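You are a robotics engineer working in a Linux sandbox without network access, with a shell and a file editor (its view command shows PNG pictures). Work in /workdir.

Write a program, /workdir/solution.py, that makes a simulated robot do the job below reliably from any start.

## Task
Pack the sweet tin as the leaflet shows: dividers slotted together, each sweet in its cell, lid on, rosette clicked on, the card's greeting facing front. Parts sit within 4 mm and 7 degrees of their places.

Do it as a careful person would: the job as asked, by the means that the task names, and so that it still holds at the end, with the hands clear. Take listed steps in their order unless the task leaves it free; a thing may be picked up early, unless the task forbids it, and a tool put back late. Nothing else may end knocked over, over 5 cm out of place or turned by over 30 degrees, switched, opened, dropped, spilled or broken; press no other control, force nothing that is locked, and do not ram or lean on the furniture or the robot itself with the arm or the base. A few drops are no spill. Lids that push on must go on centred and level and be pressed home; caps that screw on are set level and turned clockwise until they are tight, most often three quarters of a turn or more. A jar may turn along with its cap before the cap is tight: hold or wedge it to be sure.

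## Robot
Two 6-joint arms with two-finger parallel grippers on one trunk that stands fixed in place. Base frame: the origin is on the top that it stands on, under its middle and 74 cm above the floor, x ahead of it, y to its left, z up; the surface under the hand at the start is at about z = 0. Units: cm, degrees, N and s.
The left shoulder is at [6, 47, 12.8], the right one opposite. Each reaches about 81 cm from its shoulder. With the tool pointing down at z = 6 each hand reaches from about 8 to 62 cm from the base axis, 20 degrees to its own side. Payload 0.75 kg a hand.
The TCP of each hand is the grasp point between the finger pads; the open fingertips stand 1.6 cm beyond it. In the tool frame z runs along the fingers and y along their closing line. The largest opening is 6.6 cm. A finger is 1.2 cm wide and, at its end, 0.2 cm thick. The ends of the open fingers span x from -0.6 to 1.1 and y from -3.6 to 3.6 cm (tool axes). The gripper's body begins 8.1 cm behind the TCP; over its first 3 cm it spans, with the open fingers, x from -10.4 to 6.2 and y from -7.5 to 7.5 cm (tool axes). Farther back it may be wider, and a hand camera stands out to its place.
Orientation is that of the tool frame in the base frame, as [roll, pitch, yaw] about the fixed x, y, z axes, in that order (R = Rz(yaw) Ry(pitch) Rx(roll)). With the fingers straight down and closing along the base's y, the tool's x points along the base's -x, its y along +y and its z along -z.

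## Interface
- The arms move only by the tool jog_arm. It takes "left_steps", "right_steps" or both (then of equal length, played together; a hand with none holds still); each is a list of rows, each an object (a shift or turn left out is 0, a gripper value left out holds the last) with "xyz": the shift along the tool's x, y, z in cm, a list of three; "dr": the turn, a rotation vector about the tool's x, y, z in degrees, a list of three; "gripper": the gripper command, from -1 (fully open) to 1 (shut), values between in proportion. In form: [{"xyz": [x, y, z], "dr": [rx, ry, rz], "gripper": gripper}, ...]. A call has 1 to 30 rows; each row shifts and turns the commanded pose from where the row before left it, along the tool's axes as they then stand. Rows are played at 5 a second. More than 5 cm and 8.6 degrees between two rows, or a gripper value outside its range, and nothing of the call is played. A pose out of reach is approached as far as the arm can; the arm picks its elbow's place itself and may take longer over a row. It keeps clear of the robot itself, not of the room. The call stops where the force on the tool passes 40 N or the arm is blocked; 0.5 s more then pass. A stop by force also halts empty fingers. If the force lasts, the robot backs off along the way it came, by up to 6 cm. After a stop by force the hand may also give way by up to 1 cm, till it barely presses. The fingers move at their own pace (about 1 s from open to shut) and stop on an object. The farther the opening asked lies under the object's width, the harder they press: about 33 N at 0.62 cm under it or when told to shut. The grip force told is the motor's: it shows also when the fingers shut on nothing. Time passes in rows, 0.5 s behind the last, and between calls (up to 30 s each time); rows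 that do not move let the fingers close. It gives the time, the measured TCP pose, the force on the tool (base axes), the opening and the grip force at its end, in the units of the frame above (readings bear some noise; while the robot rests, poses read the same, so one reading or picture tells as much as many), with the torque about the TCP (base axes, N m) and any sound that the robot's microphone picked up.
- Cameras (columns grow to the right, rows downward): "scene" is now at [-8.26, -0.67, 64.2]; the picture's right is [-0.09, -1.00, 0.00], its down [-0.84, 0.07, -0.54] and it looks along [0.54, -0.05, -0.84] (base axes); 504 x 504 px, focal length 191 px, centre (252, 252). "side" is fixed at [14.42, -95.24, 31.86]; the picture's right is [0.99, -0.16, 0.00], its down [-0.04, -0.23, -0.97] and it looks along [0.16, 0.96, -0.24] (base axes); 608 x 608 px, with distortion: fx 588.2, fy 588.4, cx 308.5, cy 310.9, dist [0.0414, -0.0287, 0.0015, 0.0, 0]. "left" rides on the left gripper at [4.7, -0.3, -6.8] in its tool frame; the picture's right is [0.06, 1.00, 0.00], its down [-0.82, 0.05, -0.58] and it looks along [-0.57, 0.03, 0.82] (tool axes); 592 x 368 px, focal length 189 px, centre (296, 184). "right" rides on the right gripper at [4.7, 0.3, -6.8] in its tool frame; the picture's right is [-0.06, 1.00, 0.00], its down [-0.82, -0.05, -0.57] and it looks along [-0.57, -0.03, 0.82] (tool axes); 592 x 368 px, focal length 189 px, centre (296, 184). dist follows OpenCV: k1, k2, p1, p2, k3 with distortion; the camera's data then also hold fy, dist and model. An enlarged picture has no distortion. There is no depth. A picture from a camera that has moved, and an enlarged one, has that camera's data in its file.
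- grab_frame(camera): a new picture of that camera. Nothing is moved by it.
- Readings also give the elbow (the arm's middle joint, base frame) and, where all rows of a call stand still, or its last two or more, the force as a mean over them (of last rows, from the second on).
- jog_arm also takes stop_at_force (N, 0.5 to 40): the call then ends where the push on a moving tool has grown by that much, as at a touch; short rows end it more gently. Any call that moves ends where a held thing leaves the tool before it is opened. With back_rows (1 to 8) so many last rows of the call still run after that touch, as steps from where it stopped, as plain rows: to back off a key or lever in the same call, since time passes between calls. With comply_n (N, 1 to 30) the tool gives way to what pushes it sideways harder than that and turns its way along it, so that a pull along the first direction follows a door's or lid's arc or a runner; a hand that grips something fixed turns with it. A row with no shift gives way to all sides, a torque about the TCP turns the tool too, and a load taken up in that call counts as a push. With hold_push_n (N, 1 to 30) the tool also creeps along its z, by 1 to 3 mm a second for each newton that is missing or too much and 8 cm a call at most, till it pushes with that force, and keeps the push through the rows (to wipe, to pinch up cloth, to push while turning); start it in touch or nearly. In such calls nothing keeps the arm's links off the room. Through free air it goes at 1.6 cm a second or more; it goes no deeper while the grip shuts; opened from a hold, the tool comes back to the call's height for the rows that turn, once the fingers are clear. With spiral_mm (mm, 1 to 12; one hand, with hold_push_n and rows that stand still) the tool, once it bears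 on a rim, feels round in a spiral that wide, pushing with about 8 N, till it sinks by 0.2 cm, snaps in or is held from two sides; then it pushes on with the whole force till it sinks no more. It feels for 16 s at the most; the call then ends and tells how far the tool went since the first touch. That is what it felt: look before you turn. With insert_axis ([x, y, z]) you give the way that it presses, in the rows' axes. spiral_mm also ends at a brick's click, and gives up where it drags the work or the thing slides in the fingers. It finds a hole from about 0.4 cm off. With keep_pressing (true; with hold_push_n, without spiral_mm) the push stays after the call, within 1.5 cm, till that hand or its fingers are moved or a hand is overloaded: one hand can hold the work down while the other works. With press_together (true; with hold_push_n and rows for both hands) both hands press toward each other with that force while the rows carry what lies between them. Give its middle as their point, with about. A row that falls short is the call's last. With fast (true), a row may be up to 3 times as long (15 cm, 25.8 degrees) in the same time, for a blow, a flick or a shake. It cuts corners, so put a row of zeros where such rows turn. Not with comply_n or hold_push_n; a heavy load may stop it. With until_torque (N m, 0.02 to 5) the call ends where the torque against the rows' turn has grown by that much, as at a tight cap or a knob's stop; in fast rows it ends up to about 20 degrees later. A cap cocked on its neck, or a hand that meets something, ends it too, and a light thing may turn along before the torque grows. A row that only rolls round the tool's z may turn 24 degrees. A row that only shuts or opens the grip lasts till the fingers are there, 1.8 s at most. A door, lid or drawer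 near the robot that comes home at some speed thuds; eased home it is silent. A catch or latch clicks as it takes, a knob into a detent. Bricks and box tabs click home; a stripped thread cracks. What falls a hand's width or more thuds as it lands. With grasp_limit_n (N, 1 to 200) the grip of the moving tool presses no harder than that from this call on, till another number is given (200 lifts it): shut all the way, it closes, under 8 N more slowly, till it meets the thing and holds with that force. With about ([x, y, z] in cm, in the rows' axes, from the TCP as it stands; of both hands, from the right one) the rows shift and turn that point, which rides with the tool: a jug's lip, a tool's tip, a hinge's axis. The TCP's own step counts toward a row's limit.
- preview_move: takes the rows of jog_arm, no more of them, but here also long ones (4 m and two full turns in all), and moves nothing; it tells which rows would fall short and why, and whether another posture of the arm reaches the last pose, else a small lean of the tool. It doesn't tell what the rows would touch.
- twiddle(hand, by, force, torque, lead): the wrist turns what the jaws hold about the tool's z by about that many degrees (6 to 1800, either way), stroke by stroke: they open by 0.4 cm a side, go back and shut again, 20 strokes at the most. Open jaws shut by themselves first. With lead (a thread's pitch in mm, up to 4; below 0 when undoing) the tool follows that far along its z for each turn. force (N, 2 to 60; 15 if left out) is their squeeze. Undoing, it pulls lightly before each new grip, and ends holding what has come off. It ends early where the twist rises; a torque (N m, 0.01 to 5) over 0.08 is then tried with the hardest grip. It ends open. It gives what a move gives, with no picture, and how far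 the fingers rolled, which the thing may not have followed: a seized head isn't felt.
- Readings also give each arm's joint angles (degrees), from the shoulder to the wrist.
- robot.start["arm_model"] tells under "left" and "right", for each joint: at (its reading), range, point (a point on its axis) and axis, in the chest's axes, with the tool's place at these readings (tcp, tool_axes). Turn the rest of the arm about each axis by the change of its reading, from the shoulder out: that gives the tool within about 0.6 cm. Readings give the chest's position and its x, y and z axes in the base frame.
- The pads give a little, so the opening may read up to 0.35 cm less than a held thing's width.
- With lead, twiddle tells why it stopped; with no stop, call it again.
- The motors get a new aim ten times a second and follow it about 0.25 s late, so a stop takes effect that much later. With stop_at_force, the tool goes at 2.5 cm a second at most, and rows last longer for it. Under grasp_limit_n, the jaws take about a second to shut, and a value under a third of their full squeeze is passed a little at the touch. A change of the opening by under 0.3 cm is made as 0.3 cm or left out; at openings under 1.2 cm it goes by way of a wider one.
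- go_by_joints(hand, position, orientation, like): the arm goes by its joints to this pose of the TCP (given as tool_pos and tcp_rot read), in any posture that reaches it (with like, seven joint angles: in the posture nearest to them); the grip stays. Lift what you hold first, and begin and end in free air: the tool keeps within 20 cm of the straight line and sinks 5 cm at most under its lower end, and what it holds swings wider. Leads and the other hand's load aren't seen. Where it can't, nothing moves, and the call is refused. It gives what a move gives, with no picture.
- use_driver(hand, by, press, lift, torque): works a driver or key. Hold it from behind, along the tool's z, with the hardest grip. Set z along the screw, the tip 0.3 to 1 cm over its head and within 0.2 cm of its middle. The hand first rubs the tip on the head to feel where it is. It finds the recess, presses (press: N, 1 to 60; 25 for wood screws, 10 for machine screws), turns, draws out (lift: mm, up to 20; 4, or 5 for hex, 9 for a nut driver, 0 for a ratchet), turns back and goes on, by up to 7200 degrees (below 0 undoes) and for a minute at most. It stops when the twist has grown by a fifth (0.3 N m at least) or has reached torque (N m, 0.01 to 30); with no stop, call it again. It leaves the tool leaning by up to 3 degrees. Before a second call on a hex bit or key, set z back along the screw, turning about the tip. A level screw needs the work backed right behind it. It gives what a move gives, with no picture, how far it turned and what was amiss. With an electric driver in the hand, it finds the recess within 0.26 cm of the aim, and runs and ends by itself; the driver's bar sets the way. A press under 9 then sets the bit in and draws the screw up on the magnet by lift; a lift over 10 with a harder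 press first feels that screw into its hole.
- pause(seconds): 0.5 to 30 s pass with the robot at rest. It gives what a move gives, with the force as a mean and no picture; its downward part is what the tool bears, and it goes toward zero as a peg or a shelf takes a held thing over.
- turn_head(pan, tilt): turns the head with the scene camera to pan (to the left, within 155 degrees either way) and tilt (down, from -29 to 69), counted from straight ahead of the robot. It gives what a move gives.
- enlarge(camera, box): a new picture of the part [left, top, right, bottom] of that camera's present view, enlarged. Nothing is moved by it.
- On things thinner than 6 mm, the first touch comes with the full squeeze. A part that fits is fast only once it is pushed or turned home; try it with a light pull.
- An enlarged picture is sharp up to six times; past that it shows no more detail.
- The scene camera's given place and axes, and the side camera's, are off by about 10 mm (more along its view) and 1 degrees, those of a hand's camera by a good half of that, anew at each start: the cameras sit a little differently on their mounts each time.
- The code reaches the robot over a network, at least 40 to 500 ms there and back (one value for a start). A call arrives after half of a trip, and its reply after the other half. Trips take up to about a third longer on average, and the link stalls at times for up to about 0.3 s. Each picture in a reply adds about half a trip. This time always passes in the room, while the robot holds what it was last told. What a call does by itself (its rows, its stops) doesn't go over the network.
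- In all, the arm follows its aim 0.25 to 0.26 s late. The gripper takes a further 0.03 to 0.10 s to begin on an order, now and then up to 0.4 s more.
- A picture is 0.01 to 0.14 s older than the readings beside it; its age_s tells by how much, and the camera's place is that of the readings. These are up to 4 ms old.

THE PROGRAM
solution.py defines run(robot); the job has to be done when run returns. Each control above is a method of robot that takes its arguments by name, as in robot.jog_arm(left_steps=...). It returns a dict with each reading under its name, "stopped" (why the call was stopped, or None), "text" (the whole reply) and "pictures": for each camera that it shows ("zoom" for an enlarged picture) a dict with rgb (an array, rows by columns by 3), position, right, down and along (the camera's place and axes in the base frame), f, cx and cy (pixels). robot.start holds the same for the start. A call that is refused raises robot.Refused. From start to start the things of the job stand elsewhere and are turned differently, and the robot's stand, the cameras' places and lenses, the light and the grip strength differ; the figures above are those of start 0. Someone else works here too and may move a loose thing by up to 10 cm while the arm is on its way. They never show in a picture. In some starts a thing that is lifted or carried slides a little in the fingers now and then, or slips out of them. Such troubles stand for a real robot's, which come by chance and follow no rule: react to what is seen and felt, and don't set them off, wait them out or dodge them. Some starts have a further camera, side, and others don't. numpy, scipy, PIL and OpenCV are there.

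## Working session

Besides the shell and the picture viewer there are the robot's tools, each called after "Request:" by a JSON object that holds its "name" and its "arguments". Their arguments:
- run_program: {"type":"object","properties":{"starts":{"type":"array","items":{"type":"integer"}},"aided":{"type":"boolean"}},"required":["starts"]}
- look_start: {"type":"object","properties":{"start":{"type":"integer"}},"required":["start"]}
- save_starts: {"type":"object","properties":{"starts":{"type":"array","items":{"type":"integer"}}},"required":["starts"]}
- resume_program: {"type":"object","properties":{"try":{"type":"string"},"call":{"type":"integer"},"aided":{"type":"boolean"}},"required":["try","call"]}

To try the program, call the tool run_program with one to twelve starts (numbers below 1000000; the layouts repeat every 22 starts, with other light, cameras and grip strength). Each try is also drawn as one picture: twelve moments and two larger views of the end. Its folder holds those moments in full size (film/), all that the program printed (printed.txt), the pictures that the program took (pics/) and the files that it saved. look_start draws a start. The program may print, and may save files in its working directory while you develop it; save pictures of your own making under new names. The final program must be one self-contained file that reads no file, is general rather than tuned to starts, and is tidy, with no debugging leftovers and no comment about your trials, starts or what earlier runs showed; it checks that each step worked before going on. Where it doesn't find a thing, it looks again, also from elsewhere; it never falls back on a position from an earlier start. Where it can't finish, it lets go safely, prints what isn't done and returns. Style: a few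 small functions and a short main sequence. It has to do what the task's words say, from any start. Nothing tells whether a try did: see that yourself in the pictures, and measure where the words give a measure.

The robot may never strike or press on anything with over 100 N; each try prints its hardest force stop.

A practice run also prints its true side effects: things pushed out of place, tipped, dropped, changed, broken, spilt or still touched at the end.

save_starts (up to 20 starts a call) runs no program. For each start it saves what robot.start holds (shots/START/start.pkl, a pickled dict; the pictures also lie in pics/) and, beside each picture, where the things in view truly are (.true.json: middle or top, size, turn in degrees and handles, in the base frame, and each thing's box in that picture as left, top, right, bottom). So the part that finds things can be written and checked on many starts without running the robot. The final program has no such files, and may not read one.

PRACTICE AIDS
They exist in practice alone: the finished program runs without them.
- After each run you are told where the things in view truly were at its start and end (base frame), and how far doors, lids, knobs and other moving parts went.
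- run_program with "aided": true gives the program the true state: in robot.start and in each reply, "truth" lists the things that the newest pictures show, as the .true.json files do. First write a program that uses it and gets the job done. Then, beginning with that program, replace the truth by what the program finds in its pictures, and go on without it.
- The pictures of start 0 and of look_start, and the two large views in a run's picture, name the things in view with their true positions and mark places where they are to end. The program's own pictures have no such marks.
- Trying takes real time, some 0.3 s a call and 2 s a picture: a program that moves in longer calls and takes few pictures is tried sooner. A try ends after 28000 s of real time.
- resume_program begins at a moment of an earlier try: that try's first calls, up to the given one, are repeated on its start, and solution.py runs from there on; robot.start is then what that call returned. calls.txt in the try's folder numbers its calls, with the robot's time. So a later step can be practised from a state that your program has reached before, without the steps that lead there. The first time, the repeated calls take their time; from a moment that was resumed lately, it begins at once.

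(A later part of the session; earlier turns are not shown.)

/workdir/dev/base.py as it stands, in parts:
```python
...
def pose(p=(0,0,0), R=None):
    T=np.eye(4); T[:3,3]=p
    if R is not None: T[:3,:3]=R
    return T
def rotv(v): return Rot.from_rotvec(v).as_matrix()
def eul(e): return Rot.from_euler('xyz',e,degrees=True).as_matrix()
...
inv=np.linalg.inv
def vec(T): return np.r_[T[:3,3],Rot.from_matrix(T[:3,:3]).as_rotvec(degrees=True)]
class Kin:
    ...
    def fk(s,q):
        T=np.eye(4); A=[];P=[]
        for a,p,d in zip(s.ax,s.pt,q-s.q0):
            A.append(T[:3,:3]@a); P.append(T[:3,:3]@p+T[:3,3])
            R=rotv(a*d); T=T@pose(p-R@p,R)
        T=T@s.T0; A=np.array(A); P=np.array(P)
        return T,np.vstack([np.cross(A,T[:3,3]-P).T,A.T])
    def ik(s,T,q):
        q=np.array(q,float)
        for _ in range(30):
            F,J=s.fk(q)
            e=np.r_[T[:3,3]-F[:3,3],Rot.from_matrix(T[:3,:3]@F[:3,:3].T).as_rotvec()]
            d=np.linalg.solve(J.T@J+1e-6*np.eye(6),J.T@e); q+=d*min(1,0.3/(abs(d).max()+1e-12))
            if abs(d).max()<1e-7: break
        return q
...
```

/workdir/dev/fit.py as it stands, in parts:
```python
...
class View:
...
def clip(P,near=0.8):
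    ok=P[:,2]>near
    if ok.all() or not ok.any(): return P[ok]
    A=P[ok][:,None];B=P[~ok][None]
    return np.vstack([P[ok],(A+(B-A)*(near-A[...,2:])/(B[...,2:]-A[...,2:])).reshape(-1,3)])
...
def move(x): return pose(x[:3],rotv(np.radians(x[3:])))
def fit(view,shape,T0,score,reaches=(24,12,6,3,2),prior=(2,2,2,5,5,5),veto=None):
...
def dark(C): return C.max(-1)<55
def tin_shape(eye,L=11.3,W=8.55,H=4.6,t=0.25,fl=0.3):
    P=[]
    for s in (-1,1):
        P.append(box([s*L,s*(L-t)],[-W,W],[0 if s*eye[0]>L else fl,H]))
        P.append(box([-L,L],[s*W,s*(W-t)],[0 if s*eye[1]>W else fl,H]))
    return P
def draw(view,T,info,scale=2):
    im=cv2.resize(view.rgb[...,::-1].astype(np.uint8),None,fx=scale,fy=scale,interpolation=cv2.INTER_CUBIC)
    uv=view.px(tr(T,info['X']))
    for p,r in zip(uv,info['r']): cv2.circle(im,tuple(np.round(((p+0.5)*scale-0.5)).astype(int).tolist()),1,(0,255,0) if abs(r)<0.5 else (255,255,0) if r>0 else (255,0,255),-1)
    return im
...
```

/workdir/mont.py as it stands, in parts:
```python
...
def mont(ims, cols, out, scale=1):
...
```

Request:
{"name": "run_program", "arguments": {"starts": [7,9,10], "aided": true}}

```text
start 7: the program ran to its end; ended at 202 s after 217 calls; force stops 0; side effects: none; picture: runs/006_start7/film.png
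truly, at the start (base frame, cm): sweet tin middle [37.0, -2.5, 2.3], turned -91.0 degrees; long divider middle [42.8, 25.5, 1.6], turned -90.0 degrees; long divider middle [46.3, 25.5, 1.6], turned -90.0 degrees; short divider middle [20.3, -28.0, 1.6], turned -90.0 degrees; short divider middle [23.7, -28.0, 1.6], turned -90.0 degrees; short divider middle [27.1, -28.0, 1.6], turned -90.0 degrees; carrot barfi middle [9.9, 30.8, 1.7], turned -36.0 degrees; pista peda middle [21.8, 22.0, 2.1], turned 4.0 degrees; coconut laddoo middle [21.8, 15.0, 2.1], turned 98.0 degrees; carrot barfi middle [15.4, 23.7, 1.7], turned 101.0 degrees; besan laddoo middle [24.8, 31.0, 2.1], turned -8.0 degrees; carrot barfi middle [35.8, 36.0, 2.1], turned 51.0 degrees; besan laddoo middle [26.2, 37.1, 2.1], turned -172.0 degrees; pista peda middle [28.8, 22.0, 2.1], turned -121.0 degrees; coconut laddoo middle [28.8, 15.0, 2.1], turned 4.0 degrees; besan laddoo middle [35.8, 29.0, 2.1], turned 98.0 degrees
truly, at the end (base frame, cm): sweet tin middle [37.0, -2.5, 2.3], turned -91.0 degrees; long divider middle [42.8, 25.5, 1.6], turned -90.0 degrees; long divider middle [46.3, 25.5, 1.6], turned -90.0 degrees; short divider middle [20.3, -28.0, 1.6], turned -90.0 degrees; short divider middle [23.7, -28.0, 1.6], turned -90.0 degrees; short divider middle [27.1, -28.0, 1.6], turned -90.0 degrees; carrot barfi middle [9.9, 30.8, 1.7], turned -36.0 degrees; pista peda middle [21.8, 22.0, 2.1], turned 4.0 degrees; coconut laddoo middle [21.8, 15.0, 2.1], turned 98.0 degrees; carrot barfi middle [15.4, 23.7, 1.7], turned 101.0 degrees; besan laddoo middle [24.8, 31.0, 2.1], turned -8.0 degrees; carrot barfi middle [35.8, 36.0, 2.1], turned 51.0 degrees; besan laddoo middle [26.2,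 37.1, 2.1], turned -172.0 degrees; pista peda middle [28.8, 22.0, 2.1], turned -121.0 degrees; coconut laddoo middle [28.8, 15.0, 2.1], turned 4.0 degrees; besan laddoo middle [35.8, 29.0, 2.1], turned 98.0 degrees

start 9: the program ran to its end; ended at 240 s after 217 calls; force stops 0; side effects: none; picture: runs/006_start9/film.png
truly, at the start (base frame, cm): sweet tin middle [37.0, -2.7, 2.3], turned -89.0 degrees; long divider middle [42.8, 25.5, 1.6], turned -90.0 degrees; long divider middle [46.3, 25.5, 1.6], turned -90.0 degrees; short divider middle [20.3, -28.0, 1.6], turned -90.0 degrees; short divider middle [23.7, -28.0, 1.6], turned -90.0 degrees; short divider middle [27.1, -28.0, 1.6], turned -90.0 degrees; carrot barfi middle [9.8, 34.0, 1.7], turned -23.0 degrees; pista peda middle [28.7, 21.3, 2.1], turned -40.0 degrees; coconut laddoo middle [21.8, 15.0, 2.1], turned 98.0 degrees; carrot barfi middle [9.4, 21.4, 1.7], turned 88.0 degrees; besan laddoo middle [22.2, 27.6, 2.1], turned 7.0 degrees; carrot barfi middle [35.8, 36.0, 2.1], turned 51.0 degrees; besan laddoo middle [28.2, 36.4, 2.1], turned -22.0 degrees; pista peda middle [20.7, 36.7, 2.1], turned -27.0 degrees; coconut laddoo middle [28.8, 15.0, 2.1], turned 4.0 degrees; besan laddoo middle [35.8, 29.0, 2.1], turned 98.0 degrees
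truly, at the end (base frame, cm): sweet tin middle [37.0, -2.7, 2.3], turned -89.0 degrees; long divider middle [42.8, 25.5, 1.6], turned -90.0 degrees; long divider middle [46.3, 25.5, 1.6], turned -90.0 degrees; short divider middle [20.3, -28.0, 1.6], turned -90.0 degrees; short divider middle [23.7, -28.0, 1.6], turned -90.0 degrees; short divider middle [27.1, -28.0, 1.6], turned -90.0 degrees; carrot barfi middle [9.8, 34.0, 1.7], turned -23.0 degrees; pista peda middle [28.7, 21.3, 2.1], turned -40.0 degrees; coconut laddoo middle [21.8, 15.0, 2.1], turned 98.0 degrees; carrot barfi middle [9.4, 21.4, 1.7], turned 88.0 degrees; besan laddoo middle [22.2, 27.6, 2.1], turned 7.0 degrees; carrot barfi middle [35.8, 36.0, 2.1], turned 51.0 degrees; besan laddoo middle [28.2, 36.4, 2.1], turned -22.0 degrees; pista peda middle [20.7, 36.7, 2.1], turned -27.0 degrees; coconut laddoo middle [28.8, 15.0, 2.1], turned 4.0 degrees; besan laddoo middle [35.8, 29.0, 2.1], turned 98.0 degrees

start 10: the program ran to its end; ended at 225 s after 217 calls; force stops 0; side effects: none; picture: runs/006_start10/film.png
truly, at the start (base frame, cm): sweet tin middle [36.7, -3.9, 2.3], turned -88.0 degrees; long divider middle [42.8, 25.5, 1.6], turned -90.0 degrees; long divider middle [46.3, 25.5, 1.6], turned -90.0 degrees; short divider middle [20.3, -28.0, 1.6], turned -90.0 degrees; short divider middle [23.7, -28.0, 1.6], turned -90.0 degrees; short divider middle [27.1, -28.0, 1.6], turned -90.0 degrees; carrot barfi middle [21.8, 36.0, 2.1], turned -90.0 degrees; pista peda middle [21.8, 22.0, 2.1], turned 4.0 degrees; coconut laddoo middle [21.8, 15.0, 2.1], turned 98.0 degrees; carrot barfi middle [28.8, 36.0, 2.1], turned -168.0 degrees; besan laddoo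 middle [28.2, 24.3, 2.1], turned -10.0 degrees; carrot barfi middle [35.8, 36.0, 2.1], turned 51.0 degrees; besan laddoo middle [8.9, 19.3, 1.7], turned -162.0 degrees; pista peda middle [8.8, 33.3, 1.7], turned -41.0 degrees; coconut laddoo middle [28.8, 15.0, 2.1], turned 4.0 degrees; besan laddoo middle [35.8, 29.0, 2.1], turned 98.0 degrees
truly, at the end (base frame, cm): sweet tin middle [36.7, -3.9, 2.3], turned -88.0 degrees; long divider middle [42.8, 25.5, 1.6], turned -90.0 degrees; long divider middle [46.3, 25.5, 1.6], turned -90.0 degrees; short divider middle [20.3, -28.0, 1.6], turned -90.0 degrees; short divider middle [23.7, -28.0, 1.6], turned -90.0 degrees; short divider middle [27.1, -28.0, 1.6], turned -90.0 degrees; carrot barfi middle [21.8, 36.0, 2.1], turned -90.0 degrees; pista peda middle [21.8, 22.0, 2.1], turned 4.0 degrees; coconut laddoo middle [21.8, 15.0, 2.1], turned 98.0 degrees; carrot barfi middle [28.8, 36.0, 2.1], turned -168.0 degrees; besan laddoo middle [28.2, 24.3, 2.1], turned -10.0 degrees; carrot barfi middle [35.8, 36.0, 2.1], turned 51.0 degrees; besan laddoo middle [8.9, 19.3, 1.7], turned -162.0 degrees; pista peda middle [8.8, 33.3, 1.7], turned -41.0 degrees; coconut laddoo middle [28.8, 15.0, 2.1], turned 4.0 degrees; besan laddoo middle [35.8, 29.0, 2.1], turned 98.0 degrees
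```

```bash
cd /workdir; sed -i 's/def tin_shape(eye,L=11.3,W=8.55,H=4.6,t=0.25,fl=0.3)/def tin_shape(eye,L=11.3,W=8.55,H=4.15,t=0.28,fl=0.2)/' dev/fit.py
cat > t2.py <<'E'
import sys; sys.path.insert(0,'dev')
from base import *; from fit import *; from mont import mont
from scipy.optimize import least_squares
np.set_printoptions(precision=2,suppress=True,linewidth=170)
out={}
for st in (7,9,10):
  log=pickle.load(open(f'runs/006_start{st}/log.pkl','rb')); S=log[0][2]
  t=[t for t in S['truth'] if t['name']=='sweet tin'][0]
  W=pose([*t['centre'][:2],0],eul([0,0,t['yaw']]))
  for h in ('left','right'):
    kin=Kin(S,h); D=[]
    for n,k,r,note in log:
        if h+'_tool_pos' in r: last=r
        if n=='grab_frame' and k['camera']==h and len(D)<23:
            v=View(r['pictures'][h]); Tr=pose(last[h+'_tool_pos'],eul(last[h+'_tcp_rot']))
            q=kin.ik(Tr,np.radians(last[h+'_joint angles'])[kin.k])
            T,info=fit(v,tin_shape,inv(v.T)@W,red,veto=dark,reaches=(30,20,12,6,3,2))
            D.append(dict(v=v,Tr=Tr,q=q,T=T,info=info,qr=np.array(last[h+'_joint angles'])[kin.k]))
    M=inv(D[0]['Tr'])@D[0]['v'].T
    def cam(x,q):
        return kin.fk(q+np.radians(x[:6]))[0]@M@move(x[6:12])
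    def res(x):
        Wt=W@move(np.r_[x[12:14],0,0,0,x[14]])
        return np.concatenate([vec(inv(cam(x,d['q']))@Wt@inv(d['T']))*[1,1,1,.3,.3,.3] for d in D]+[x[12:14]*2,x[14:]*.3,x[:12]*0.01])
    for it in range(2):
        x=least_squares(res,np.zeros(15),loss='cauchy',f_scale=0.2).x
        for d in D:
            d['T'],d['info']=fit(d['v'],tin_shape,inv(cam(x,d['q']))@W@move(np.r_[x[12:14],0,0,0,x[14]]),red,veto=dark,reaches=(5,3,2,1))
    r=res(x)[:6*len(D)].reshape(-1,6)
    print(st,h,'off',x[:6],'mount',x[6:12],'tin',x[12:],'med',np.median(abs(r),0),'max',abs(r).max(0))
    print('  qread-qik',np.std([d['qr']-np.degrees(d['q']) for d in D],0), 'M',vec(M))
    out[st,h]=(kin,W,M,[{k:v for k,v in d.items() if k!='v'} for d in D])
pickle.dump(out,open('cal.pkl','wb'))
E
time python3 t2.py
```

```text
7 left off [ 0.36  1.92 -1.02 -3.25  1.89  0.65] mount [-0.06  0.38 -1.28  0.12  0.49 -0.45] tin [-0.05 -0.04  0.69] med [0.12 0.07 0.1  0.11 0.08 0.05] max [0.49 0.46 1.16 0.36 0.28 0.17]
  qread-qik [0.04 0.05 0.06 0.04 0.06 0.03] M [  4.62  -0.37  -6.88 -27.89 -26.27  83.51]
7 right off [-0.79 -0.3   0.56  4.56 -2.   -0.84] mount [ 0.31  0.37  0.16 -0.11  0.31 -0.84] tin [-0.49  0.02  1.3 ] med [0.12 0.19 0.2  0.08 0.08 0.04] max [0.5  0.69 0.77 0.37 0.25 0.09]
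  qread-qik [0.03 0.03 0.05 0.03 0.05 0.04] M [  4.75   0.18  -6.85 -26.89 -28.4   90.28]
9 left off [ 1.16  1.2  -0.55 -4.64  0.4  -0.09] mount [-0.17  0.94 -0.09 -0.04 -0.37 -0.13] tin [-0.11 -0.03 -0.1 ] med [0.1  0.11 0.09 0.09 0.04 0.06] max [1.99 0.8  1.09 0.57 0.9  0.17]
  qread-qik [0.03 0.05 0.06 0.03 0.06 0.05] M [  4.64  -0.35  -6.87 -28.16 -26.34  83.55]
9 right off [ 2.38  0.68  0.03 -5.49 -1.18  2.59] mount [ 0.07  0.32 -0.16  0.82 -1.58  2.03] tin [-0.01  0.02  0.56] med [0.18 0.2  0.24 0.08 0.09 0.04] max [0.69 1.1  1.12 0.51 0.66 0.17]
  qread-qik [0.03 0.04 0.06 0.03 0.06 0.04] M [  4.62   0.24  -6.87 -27.2  -28.4   90.47]
10 left off [ 0.4   0.7  -0.51 -1.07  0.02 -0.05] mount [-0.65 -0.31  0.72 -0.01  0.29  0.32] tin [ 0.01  0.01 -0.43] med [0.14 0.07 0.09 0.04 0.05 0.02] max [1.51 1.33 1.59 0.35 0.81 0.66]
  qread-qik [0.03 0.05 0.05 0.03 0.06 0.05] M [  4.62  -0.29  -6.86 -27.98 -26.45  83.78]
10 right off [ 0.65 -0.73  1.13 -0.06 -2.32  2.39] mount [ 0.13 -0.04  0.33  0.59 -1.87  1.58] tin [-0.02  0.02  0.85] med [0.19 0.2  0.26 0.1  0.12 0.05] max [0.75 0.68 1.22 0.39 0.59 0.14]
  qread-qik [0.04 0.05 0.07 0.04 0.06 0.05] M [  4.62   0.23  -6.92 -26.85 -28.56  90.37]
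real	0m31.158s
user	0m30.692s
sys	0m0.436s
```

```bash
cd /workdir; cat >> dev/base.py <<'E'
def gravity(kin,q):
    T=np.eye(4); A=[];P=[]
    for a,p,d in zip(kin.ax,kin.pt,q-kin.q0):
        A.append(T[:3,:3]@a); P.append(T[:3,:3]@p+T[:3,3]); R=rotv(a*d); T=T@pose(p-R@p,R)
    T=T@kin.T0
    masses=[(1,0.8,0.3*P[1]+0.7*P[2]),(2,0.73,0.4*P[2]+0.6*P[4]),(4,0.12,0.5*(P[4]+P[5])),(5,0.6,T[:3,:3]@[-0.7,0,-9.5]+T[:3,3])]
    return np.array([sum(-0.098*m*np.cross(A[j],c-P[j])[2] for k,m,c in masses if k>=j) for j in range(6)])
E
cat > t3.py <<'E'
import sys; sys.path.insert(0,'dev')
from base import *; from fit import *
from scipy.optimize import least_squares
np.set_printoptions(precision=2,suppress=True,linewidth=190)
out=pickle.load(open('cal.pkl','rb'))
for (st,h),(kin,W,M,D) in out.items():
    D=[d for d in D if d['info']['inl']>120]
    for d in D:
        d['tau']=gravity(kin,d['q']); A=d['info']['A']/0.3**2
        d['S']=np.linalg.cholesky(np.linalg.inv(np.linalg.inv(A)+np.diag([.02,.02,.02,.05,.05,.05])**2)).T
    for mode in range(4):
        def cam(x,d):
            dq=x[:6]+(mode>=1)*x[15:21]*d['tau']
            B=move(x[21:27]) if mode>=2 else np.eye(4)
            if mode==3: dq=dq+x[27:33]*np.sin(d['q'])+x[33:39]*np.cos(d['q'])
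            return B@kin.fk(d['q']+np.radians(dq))[0]@M@move(x[6:12])
        def raw(x):
            Wt=W@move(np.r_[x[12:14],0,0,0,x[14]])
            return [vec(inv(d['T'])@inv(cam(x,d))@Wt) for d in D]
        def res(x): return np.concatenate([d['S']@e for d,e in zip(D,raw(x))]+[x[12:14]*20,x[14:15]*3,x[:12]*0.3,x[15:]*0.5])
        s=least_squares(res,np.zeros([15,21,27,39][mode]),loss='soft_l1',f_scale=2,max_nfev=15); x=s.x
        print(st,h,len(D),mode,round(s.cost),np.median(np.abs(raw(x)),0),'off',x[:6],'mount',x[6:12],'\n      ' if mode else '',x[15:] if mode else '')
E
time python3 t3.py
```

```text
Traceback (most recent call last):
  File "/workdir/t3.py", line 21, in <module>
    s=least_squares(res,np.zeros([15,21,27,39][mode]),loss='soft_l1',f_scale=2,max_nfev=15); x=s.x
  File "/workdir/t3.py", line 20, in res
    def res(x): return np.concatenate([d['S']@e for d,e in zip(D,raw(x))]+[x[12:14]*20,x[14:15]*3,x[:12]*0.3,x[15:]*0.5])
                                                                 ~~~^^^
  File "/workdir/t3.py", line 19, in raw
    return [vec(inv(d['T'])@inv(cam(x,d))@Wt) for d in D]
                                ~~~^^^^^
  File "/workdir/t3.py", line 13, in cam
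    dq=x[:6]+(mode>=1)*x[15:21]*d['tau']
             ~~~~~~~~~~~~~~~~~~^~~~~~~~~
ValueError: operands could not be broadcast together with shapes (0,) (6,) 

real	0m0.736s
user	0m0.726s
sys	0m0.098s
```

```bash
cd /workdir; sed -i "s/dq=x\[:6\]+(mode>=1)\*x\[15:21\]\*d\['tau'\]/dq=x[:6]+(x[15:21]*d['tau'] if mode else 0)/" t3.py; time python3 t3.py
```

```text
7 left 13 0 197 [0.05 0.01 0.08 0.31 0.11 0.05] off [ 0.46  0.93 -0.42 -3.55  2.29  0.72] mount [ 0.04  0.02 -0.82 -0.2   0.23 -0.71]  
7 left 13 1 180 [0.05 0.02 0.07 0.3  0.1  0.06] off [ 0.62  2.1   0.06 -3.62  2.18  0.69] mount [ 0.09  0.14 -1.03 -0.27  0.16 -0.74] 
       [-0.   -0.08 -0.29 -0.74 -0.03  0.22]
7 left 13 2 237 [0.04 0.04 0.04 0.25 0.12 0.18] off [ 0.28  0.43 -0.04 -2.59  1.1   0.85] mount [ 0.03  0.07 -0.71  0.12  0.25 -0.86] 
       [ 0.   -0.01  0.23  0.12  0.27 -0.01  0.41  0.18 -0.23  0.8  -0.65 -0.59]
7 left 13 3 137 [0.03 0.02 0.05 0.33 0.06 0.07] off [ 0.09  1.5  -0.66 -2.54 -0.57  0.83] mount [ 0.06  0.11 -1.01 -0.29  0.19 -0.89] 
       [ 0.   -0.03 -0.03 -1.01 -0.07  0.22  0.53  0.32 -0.5   0.59 -0.12 -0.47  0.53 -0.14  0.21 -0.33  2.73 -0.1   0.58 -0.39 -0.06 -0.77 -0.37 -0.32]
7 right 19 0 343 [0.06 0.04 0.11 0.23 0.15 0.16] off [-0.81  0.2   0.25  4.64 -2.03 -0.76] mount [ 0.31  0.41  0.08 -0.42  0.41 -0.67]  
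7 right 19 1 763 [0.11 0.11 0.11 0.68 0.31 0.2 ] off [-0.51 -0.2  -0.19  4.09 -1.09 -0.35] mount [ 0.16  0.45  0.25 -0.24  0.88  0.16] 
       [ 0.    0.09 -0.1   0.    0.3   0.01]
7 right 19 2 344 [0.04 0.07 0.13 0.18 0.22 0.21] off [-0.6  -0.08 -0.21  4.5  -1.43 -0.71] mount [ 0.31  0.54 -0.03 -0.31  0.44 -0.6 ] 
       [-0.    0.04 -0.02 -0.01  0.3   0.01 -0.08 -0.26 -0.44  0.18 -0.09 -0.69]
7 right 19 3 265 [0.06 0.04 0.06 0.11 0.19 0.15] off [-0.64  1.51  0.55  4.54 -1.71 -0.81] mount [ 0.29  0.49 -0.06 -0.39  0.5  -0.68] 
       [-0.   -0.14 -0.16 -1.64 -0.68  0.82 -0.2  -0.24 -0.95 -0.62 -0.2  -0.72 -0.29  0.36  0.01 -0.88  0.    0.1  -0.42 -1.15 -0.03  0.43  0.29  0.04]
9 left 15 0 218 [0.04 0.02 0.04 0.25 0.19 0.06] off [ 1.11  0.56 -0.06 -4.42  0.46 -0.04] mount [-0.14  0.77  0.14  0.08 -0.25 -0.11]  
9 left 15 1 211 [0.04 0.03 0.03 0.23 0.19 0.06] off [ 1.1   1.39 -1.11 -4.36  0.39 -0.03] mount [-0.17  0.88 -0.08  0.02 -0.22 -0.1 ] 
       [ 0.   -0.05  0.22 -0.57 -0.67 -1.18]
9 left 15 2 215 [0.03 0.04 0.04 0.23 0.17 0.08] off [ 0.69  0.37 -0.27 -4.47  0.49  0.04] mount [-0.18  0.66  0.25 -0.12 -0.2  -0.17] 
       [-0.   -0.04  0.04  0.06  0.21 -0.   -0.36 -0.21 -0.15  0.61  0.34 -0.4 ]
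9 left 15 3 196 [0.03 0.02 0.04 0.25 0.13 0.07] off [ 0.4   0.21 -0.15 -2.25  0.19  0.04] mount [-0.19  0.71  0.23 -0.02 -0.2  -0.18] 
       [ 0.    0.03 -0.01 -0.08  0.09  0.   -0.17 -0.15 -0.08  0.44  0.1  -0.27  0.35 -0.23 -0.09  0.13  0.26 -0.07  0.22  0.17 -0.12 -2.1   0.1  -0.11]
9 right 17 0 666 [0.16 0.07 0.12 0.24 0.25 0.2 ] off [ 1.41  0.83 -0.22 -5.23 -1.03  2.47] mount [-0.    0.39 -0.05  0.48 -1.58  1.89]  
9 right 17 1 708 [0.13 0.07 0.21 0.29 0.39 0.18] off [ 2.23  1.1   0.32 -5.5  -1.09  2.71] mount [ 0.15  0.2  -0.09  0.64 -1.47  2.26] 
       [ 0.    0.   -0.27 -0.14 -0.04  0.02]
9 right 17 2 533 [0.09 0.06 0.13 0.28 0.32 0.16] off [ 1.08  0.29  0.36 -5.05 -0.88  2.34] mount [ 0.05  0.28 -0.05  0.41 -1.39  1.87] 
       [ 0.    0.01 -0.26 -0.21  0.02  0.01 -1.05  0.1  -0.51 -0.79  0.07  0.2 ]
9 right 17 3 477 [0.06 0.06 0.12 0.27 0.27 0.2 ] off [ 0.75  0.31  0.2  -2.75 -0.23  2.39] mount [ 0.02  0.21 -0.04  0.41 -1.4   1.93] 
       [-0.    0.06 -0.22 -0.    0.    0.01 -0.77 -0.   -0.34 -0.69  0.06  0.11  0.43  0.05 -0.2  -0.03 -0.63  0.08  0.47  0.12 -0.6  -2.42 -0.1   0.14]
10 left 13 0 108 [0.04 0.03 0.03 0.11 0.09 0.07] off [ 0.34  0.46 -0.13 -0.88 -0.09  0.12] mount [-0.71 -0.22  0.79 -0.04  0.44  0.22]  
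10 left 13 1 100 [0.04 0.03 0.03 0.07 0.09 0.07] off [ 0.32  0.84 -0.05 -0.88  0.04  0.1 ] mount [-0.73 -0.24  0.8  -0.09  0.45  0.26] 
       [-0.   -0.03 -0.11 -0.03  0.55  1.28]
10 left 13 2 87 [0.02 0.03 0.03 0.1  0.05 0.05] off [ 0.34  0.46 -0.3  -0.69 -0.24  0.12] mount [-0.71 -0.36  0.97 -0.12  0.41  0.22] 
       [ 0.   -0.05 -0.05  0.16  1.02  0.84 -0.09  0.4  -0.28  0.88  0.18 -0.01]
10 left 13 3 82 [0.02 0.02 0.02 0.09 0.04 0.05] off [ 0.16  0.4  -0.36 -0.22 -0.1   0.09] mount [-0.72 -0.31  0.92 -0.15  0.38  0.23] 
       [-0.    0.05 -0.04  0.08  0.39  0.04 -0.11  0.24 -0.1   0.38 -0.1  -0.04  0.04 -0.33 -0.08 -0.11  0.12 -0.14  0.07  0.03 -0.18 -0.53  0.13 -0.03]
10 right 20 0 550 [0.06 0.06 0.15 0.29 0.47 0.2 ] off [ 0.64  0.2   0.18 -0.2  -2.15  2.38] mount [ 0.16 -0.08  0.31  0.33 -1.63  1.65]  
10 right 20 1 527 [0.05 0.06 0.15 0.28 0.49 0.21] off [ 0.61  0.28  4.59 -0.17 -1.99  2.39] mount [ 0.17 -0.16  0.4   0.32 -1.64  1.66] 
       [-0.   -0.04 -1.32  0.27  2.02  1.52]
10 right 20 2 468 [0.04 0.06 0.13 0.34 0.36 0.2 ] off [ 0.18 -1.53  4.83 -0.08 -1.7   2.33] mount [ 0.14 -0.05  0.13  0.14 -1.54  1.67] 
       [-0.   -0.07 -1.43 -0.61  1.45  2.17 -0.65 -0.21 -1.66 -1.81  1.05 -0.46]
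10 right 20 3 446 [0.05 0.05 0.14 0.26 0.4  0.31] off [ 0.53  0.34  1.14 -0.51 -2.32  2.3 ] mount [ 0.14 -0.02  0.17  0.15 -1.52  1.73] 
       [-0.   -0.23 -0.46 -0.55  0.95  0.19 -1.05 -0.67 -1.18 -1.69  0.99 -0.41 -0.63  1.08 -0.83  0.06  0.69 -0.04  0.25  0.34 -0.76  0.38 -0.36  0.16]
real	0m46.933s
user	0m46.991s
sys	0m0.070s
```

```bash
cd /workdir; cat > t4.py <<'E'
import sys; sys.path.insert(0,'dev')
from base import *; from fit import *
from scipy.optimize import least_squares
import PIL.Image, PIL.ImageDraw
np.set_printoptions(precision=2,suppress=True,linewidth=190)
out=pickle.load(open('cal.pkl','rb'))
im=np.full((6*200,6*260,3),255,np.uint8)
for row,((st,h),(kin,W,M,D)) in enumerate(out.items()):
    D=[d for d in D if d['info']['inl']>120]
    for d in D:
        d['tau']=gravity(kin,d['q']); A=d['info']['A']/0.3**2
        d['C']=np.linalg.inv(A)+np.diag([.02,.02,.02,.05,.05,.05])**2
    def dqs(x):
        Wt=W@move(np.r_[x[12:14],0,0,0,x[14]])
        return np.array([np.degrees(kin.ik(Wt@inv(d['T'])@inv(M@move(x[6:12])),d['q'])-d['q']) for d in D])
    def res(x): return np.r_[((dqs(x)-x[:6])/[.1,.2,.3,.5,.5,.3]).ravel(),x[12:14]*20,x[14:15]*3,x[:12]*0.3]
    x=least_squares(res,np.zeros(15),loss='soft_l1',f_scale=1,max_nfev=8,diff_step=None).x
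    E=dqs(x); tau=np.array([d['tau'] for d in D]); Q=np.degrees([d['q'] for d in D])
    print(st,h,x, np.median(abs(E-x[:6]),0))
    for j in range(6):
        t=tau[:,j] if j else Q[:,0]; lo,hi=t.min(),t.max()
        cv2.rectangle(im,(j*260,row*200),(j*260+259,row*200+199),(0,0,0)); cv2.putText(im,f'{lo:.2f}..{hi:.2f} m={x[j]:.1f}',(j*260+5,row*200+15),0,0.5,(0,0,0))
        if lo<0<hi: u=int(j*260+15+230*(0-lo)/(hi-lo)); cv2.line(im,(u,row*200+20),(u,row*200+199),(200,200,200))
        for a,e in zip(t,E[:,j]-x[j]): cv2.circle(im,(int(j*260+15+230*(a-lo)/(hi-lo)),int(row*200+100-np.clip(e*50,-95,95))),3,(0,0,255),-1)
cv2.imwrite('v/a.png',cv2.resize(im,None,fx=0.8,fy=0.8,interpolation=cv2.INTER_AREA))
E
time python3 t4.py
```

```text
7 left [ 0.34  1.41 -0.   -2.59  0.88  0.5   0.17  0.44 -1.36  0.47  0.76 -0.11 -0.16 -0.05  0.42] [0.07 0.15 0.56 0.1  0.44 0.25]
7 right [-0.8  -1.33  2.69  4.64 -2.88 -0.53  0.29  0.58  0.01 -0.51  0.4  -0.4  -0.02  0.01  0.47] [0.11 0.31 0.83 0.3  0.73 0.37]
9 left [ 1.08  1.42 -0.58 -3.87  0.04 -0.01 -0.14  1.09 -0.35  0.39  0.    0.03 -0.   -0.02  0.01] [0.1  0.19 0.42 0.29 0.29 0.23]
9 right [ 2.24  0.62 -0.17 -3.21  0.02  2.13 -0.09  0.39  0.2  -0.61 -1.93  1.24  0.13  0.15  0.95] [0.28 0.49 1.06 1.16 0.76 0.44]
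10 left [ 0.31  0.62 -0.82 -0.97  0.32  0.   -0.79 -0.35  0.95  0.07  0.28  0.27  0.05  0.02 -0.07] [0.05 0.19 0.28 0.08 0.22 0.15]
10 right [ 0.57 -1.01  1.87  0.14 -2.27  2.49  0.08 -0.1   0.28  0.38 -2.25  1.44  0.12 -0.02  0.62] [0.24 0.58 1.2  0.34 0.95 0.51]
real	0m16.422s
user	0m16.321s
sys	0m0.163s
```

View /workdir/v/a.png

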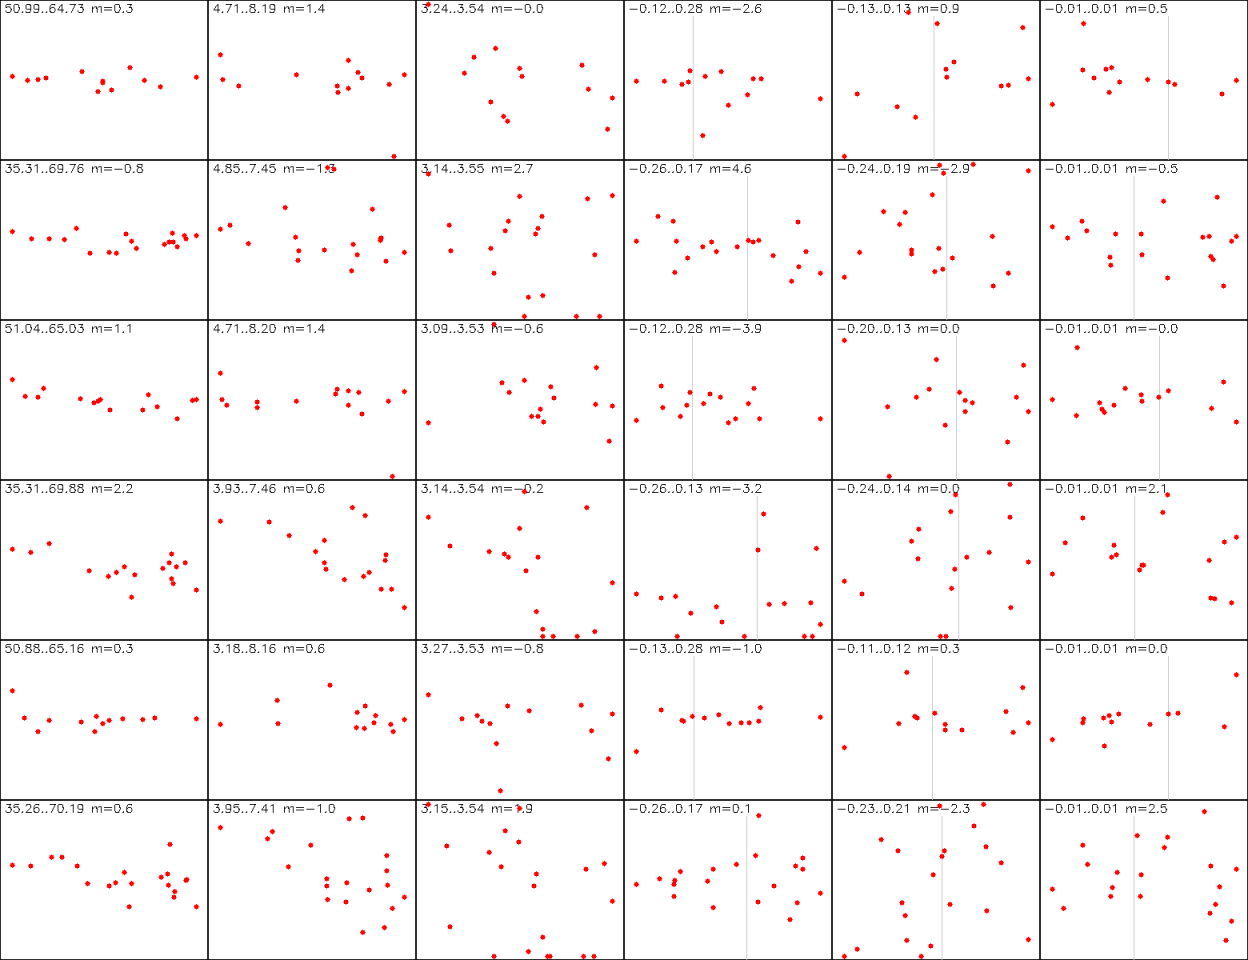

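```bash
cd /workdir; cat > t5.py <<'E'
import sys; sys.path.insert(0,'dev')
from base import *; from fit import *; from mont import mont
np.set_printoptions(precision=3,suppress=True,linewidth=190)
out=pickle.load(open('cal.pkl','rb'))
log=pickle.load(open(f'runs/006_start10/log.pkl','rb'))
V=[View(r['pictures']['right']) for n,k,r,note in log if n=='grab_frame' and k['camera']=='right']
D=out[10,'right'][3]
mont([draw(V[i],D[i]['T'],D[i]['info'],1.5) for i in (1,4,7,22)],2,'v/a.png')
for h in ('left','right'):
    Ms=[]
    for s in range(22):
        S=pickle.load(open(f'shots/{s}/start.pkl','rb')); Ms.append(vec(inv(pose(S[h+'_tool_pos'],eul(S[h+'_tcp_rot'])))@View(S['pictures'][h]).T))
    print(h,np.mean(Ms,0),np.std(Ms,0))
print([ (k,v) for k,v in [r for n,k,r,note in log if n=='grab_frame'][3].items() if k not in('pictures','truth')])
E
python3 t5.py
```

```text
left [  4.712  -0.288  -6.853 -28.088 -26.431  83.65 ] [0.052 0.044 0.02  0.062 0.053 0.044]
right [  4.706   0.278  -6.852 -26.87  -28.525  90.236] [0.074 0.063 0.017 0.055 0.066 0.049]
[('stopped', None), ('text', 'taken'), ('taken', '')]
```

View /workdir/v/a.png

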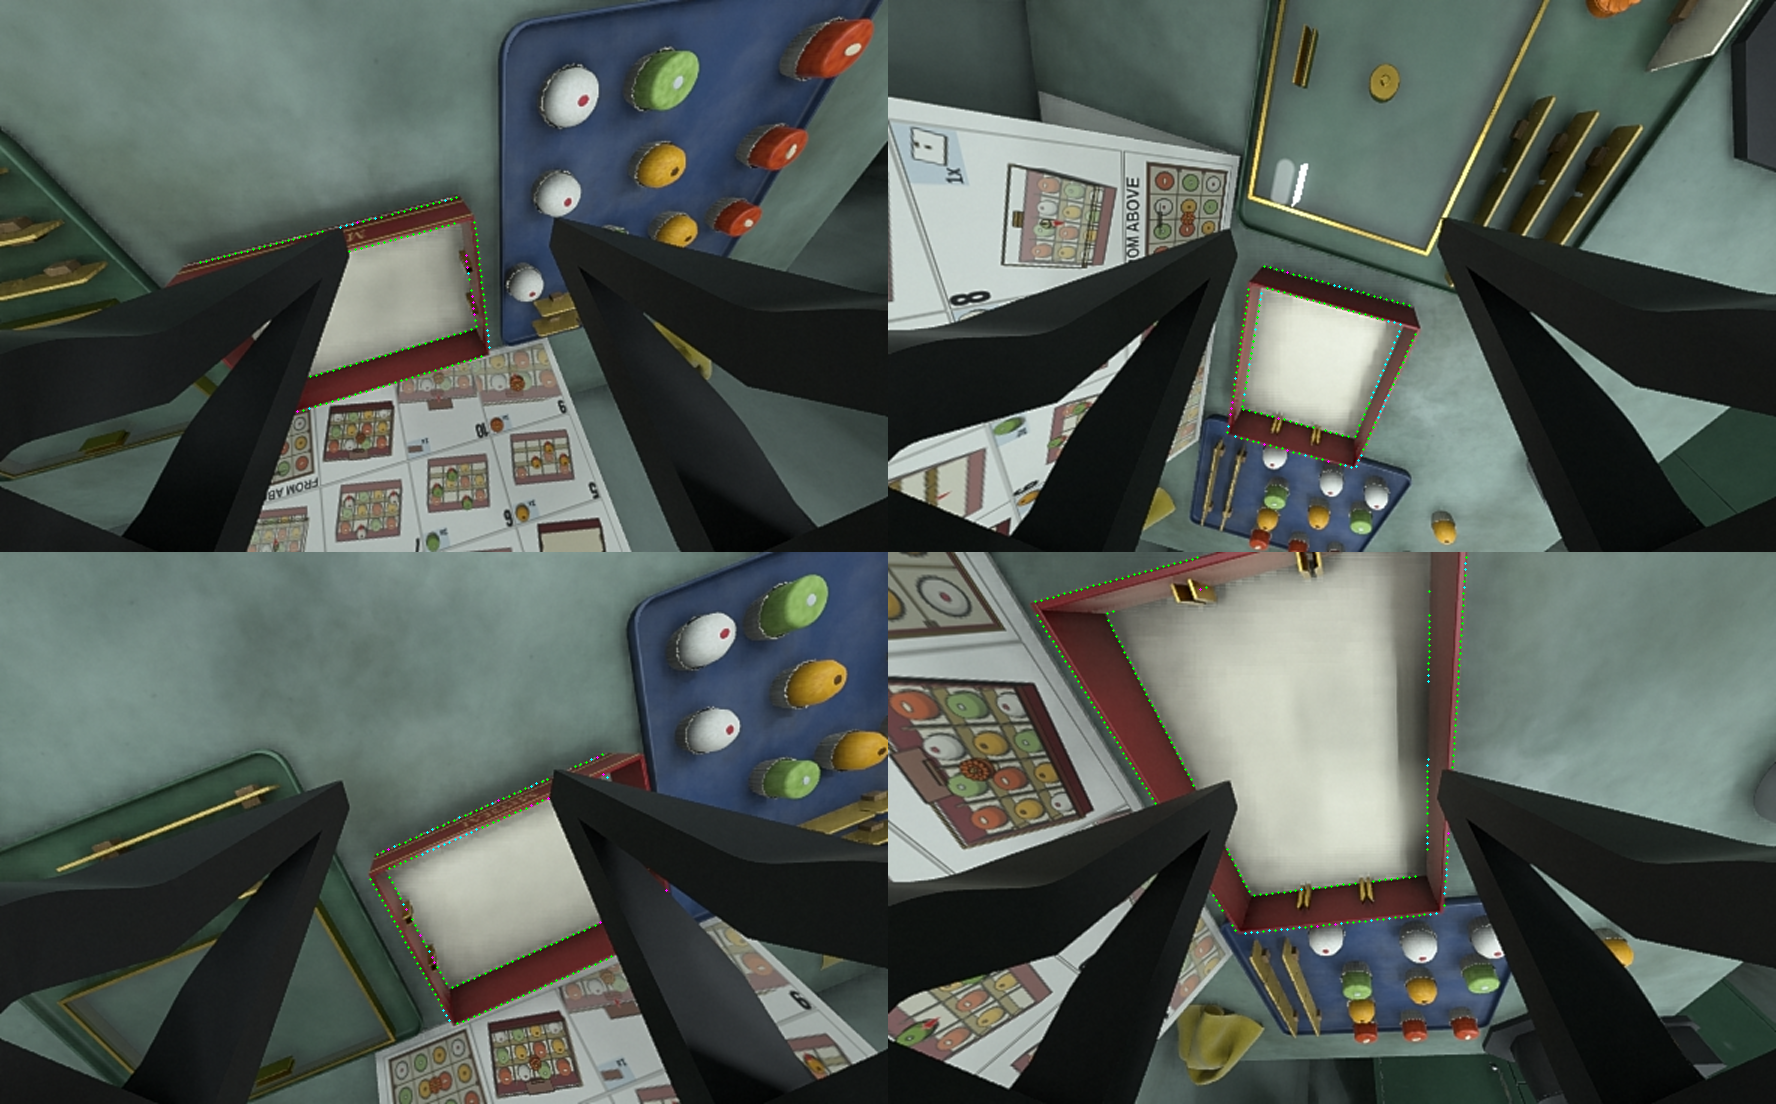

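```bash
cd /workdir; cat > t5.py <<'E'
import sys; sys.path.insert(0,'dev')
from base import *; from fit import *; from mont import mont
np.set_printoptions(precision=3,suppress=True,linewidth=190)
log=pickle.load(open(f'runs/006_start10/log.pkl','rb')); ims=[]
for n,k,r,note in log:
    if 'time' in r: last=r
    if n=='enlarge' and k['camera']!='scene':
        h=k['camera']; p=r['pictures']['zoom']
        print(h,last[h+'_grip_width'],vec(inv(pose(last[h+'_tool_pos'],eul(last[h+'_tcp_rot'])))@View(p).T),p['f'],p['cx'],p['cy'])
        ims.append(((p['rgb'][...,::-1]/255.)**0.6*255).astype(np.uint8))
mont([ims[i] for i in (0,1,2,3,6,8)],3,'v/a.png')
E
python3 t5.py
```

```text
left 6.6 [  4.65   -0.235  -6.847 -28.037 -26.56   83.658] 621.2 296.0 210.3
left 4.3 [  4.656  -0.224  -6.863 -27.979 -26.51   83.774] 621.2 296.0 210.3
left 2.0 [  4.644  -0.25   -6.882 -28.046 -26.518  83.765] 621.2 296.0 210.3
left 0.39 [  4.648  -0.222  -6.876 -28.034 -26.569  83.753] 621.2 296.0 210.3
left 0.0 [  4.646  -0.212  -6.874 -27.978 -26.566  83.729] 621.2 296.0 210.3
right 6.6 [  4.769   0.196  -6.864 -26.981 -28.536  90.342] 621.2 296.0 210.3
right 4.3 [  4.777   0.186  -6.882 -26.94  -28.494  90.337] 621.2 296.0 210.3
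right 2.0 [  4.774   0.185  -6.84  -26.901 -28.476  90.32 ] 621.2 296.0 210.3
right 0.39 [  4.758   0.198  -6.854 -26.926 -28.466  90.327] 621.2 296.0 210.3
right 0.0 [  4.774   0.22   -6.841 -26.888 -28.503  90.389] 621.2 296.0 210.3
```

View /workdir/v/a.png

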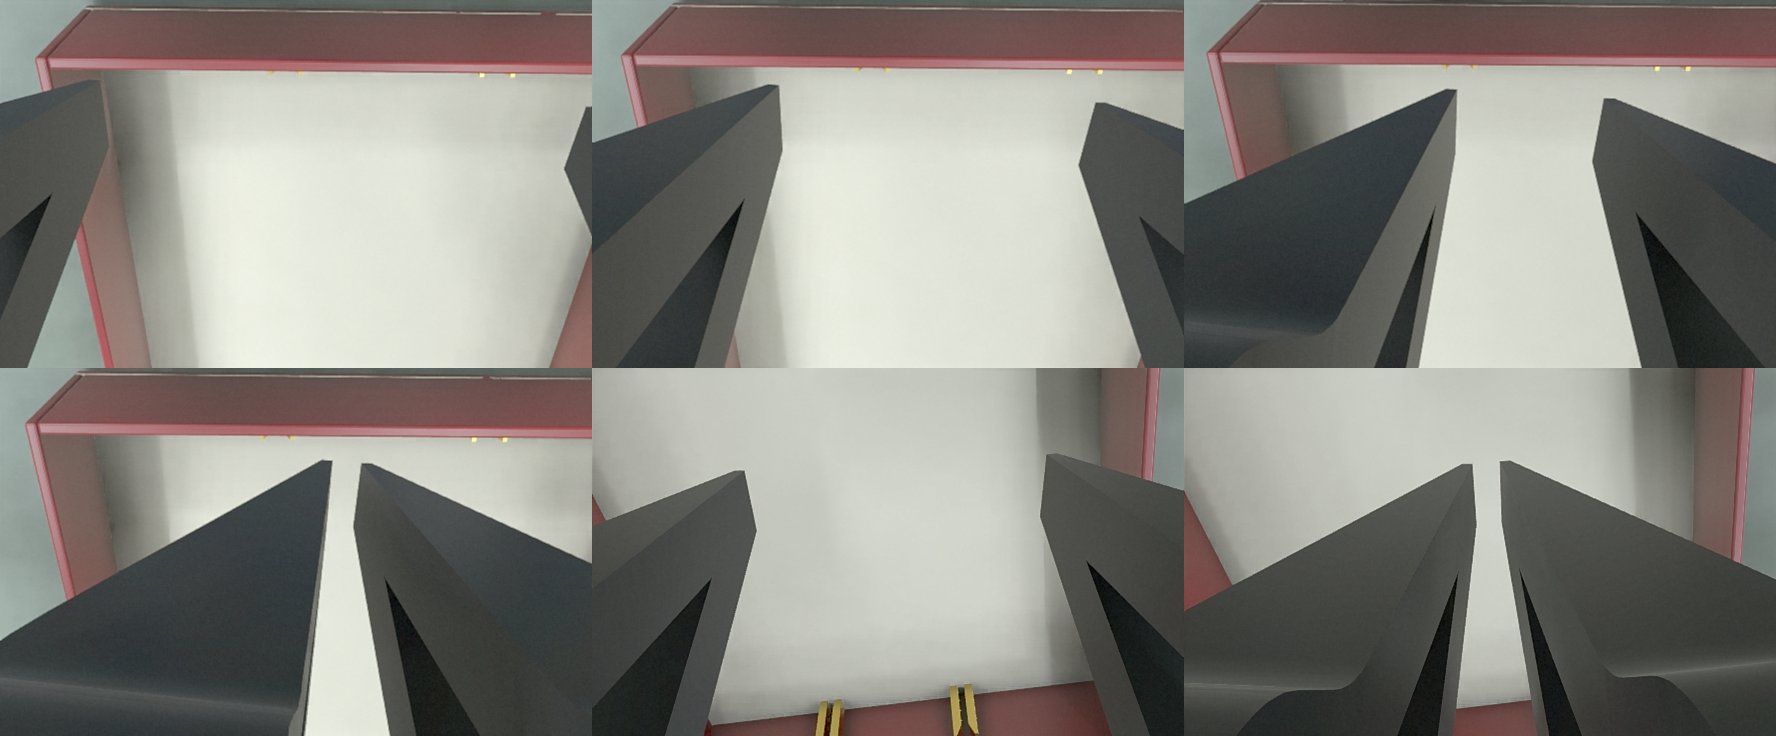

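```bash
cd /workdir; cat > t5.py <<'E'
import sys; sys.path.insert(0,'dev')
from base import *; from fit import *; from mont import mont
np.set_printoptions(precision=3,suppress=True,linewidth=190)
M0={'left':move(np.array([4.712,-0.288,-6.853,-28.088,-26.431,83.65])),'right':move(np.array([4.706,0.278,-6.852,-26.87,-28.525,90.236]))}
for st in (7,9,10):
  log=pickle.load(open(f'runs/006_start{st}/log.pkl','rb'))
  for h in M0:
    E=[];F=[]
    for n,k,r,note in log:
        if 'time' in r: last=r
        if n=='start' or n=='grab_frame' and k['camera']==h:
            Tr=pose(last[h+'_tool_pos'],eul(last[h+'_tcp_rot'])); C=View(r['pictures'][h]).T
            E.append(C[:3,3]-(Tr@M0[h])[:3,3]); F.append(Tr[:3,:3].T@E[-1])
    print(st,h,'first',E[0],'base',np.mean(E,0),np.std(E,0),'tool',np.mean(F,0),np.std(F,0))
# joint-level lag
ims=np.full((4*200,6*260,3),255,np.uint8)
for row,(st,h) in enumerate([(7,'left'),(7,'right'),(9,'left'),(10,'right')]):
    log=pickle.load(open(f'runs/006_start{st}/log.pkl','rb')); kin=Kin(log[0][2],h); D=[]; qp=None
    for n,k,r,note in log:
        if n=='jog_arm' and h+'_steps' in k and 'xyz' in k[h+'_steps'][0] or n=='go_by_joints' and k['hand']==h:
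            q=kin.ik(pose(r[h+'_tool_pos'],eul(r[h+'_tcp_rot'])),np.radians(r[h+'_joint angles'])[kin.k]); qc=kin.ik(note[h],q)
            if qp is not None and n=='jog_arm': D.append((np.degrees(qc-qp),np.degrees(qc-q),gravity(kin,q)))
            qp=q
    D=np.array(D)
    for j in range(6):
        cv2.rectangle(ims,(j*260,row*200),(j*260+259,row*200+199),(0,0,0)); cv2.line(ims,(j*260+130,row*200),(j*260+130,row*200+199),(200,200,200));cv2.line(ims,(j*260,row*200+100),(j*260+259,row*200+100),(200,200,200))
        for a,e in zip(D[:,0,j],D[:,1,j]): cv2.circle(ims,(int(j*260+130+np.clip(a*30,-128,128)),int(row*200+100-np.clip(e*60,-98,98))),2,(0,0,255),-1)
cv2.imwrite('v/a.png',ims)
E
python3 t5.py
```

```text
7 left first [-0.046 -0.06  -0.022] base [-0.046 -0.064 -0.013] [0.027 0.026 0.044] tool [-0.042 -0.058  0.007] [0.041 0.031 0.043]
7 right first [-0.083 -0.102  0.01 ] base [-0.059 -0.094 -0.004] [0.027 0.028 0.042] tool [ 0.073 -0.024  0.011] [0.04  0.079 0.043]
9 left first [ 0.002 -0.07  -0.02 ] base [ 0.042 -0.078 -0.007] [0.023 0.029 0.031] tool [-0.073  0.014  0.002] [0.036 0.051 0.029]
9 right first [ 0.049 -0.088  0.007] base [ 0.056 -0.108  0.002] [0.03  0.029 0.027] tool [ 0.014 -0.084 -0.004] [0.081 0.047 0.034]
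10 left first [ 0.083 -0.056  0.03 ] base [ 0.051 -0.068  0.001] [0.021 0.024 0.027] tool [-0.071  0.025 -0.005] [0.03  0.041 0.026]
10 right first [ 0.058 -0.09  -0.001] base [ 0.075 -0.079  0.006] [0.02  0.027 0.023] tool [-0.009 -0.076 -0.013] [0.073 0.034 0.035]
```

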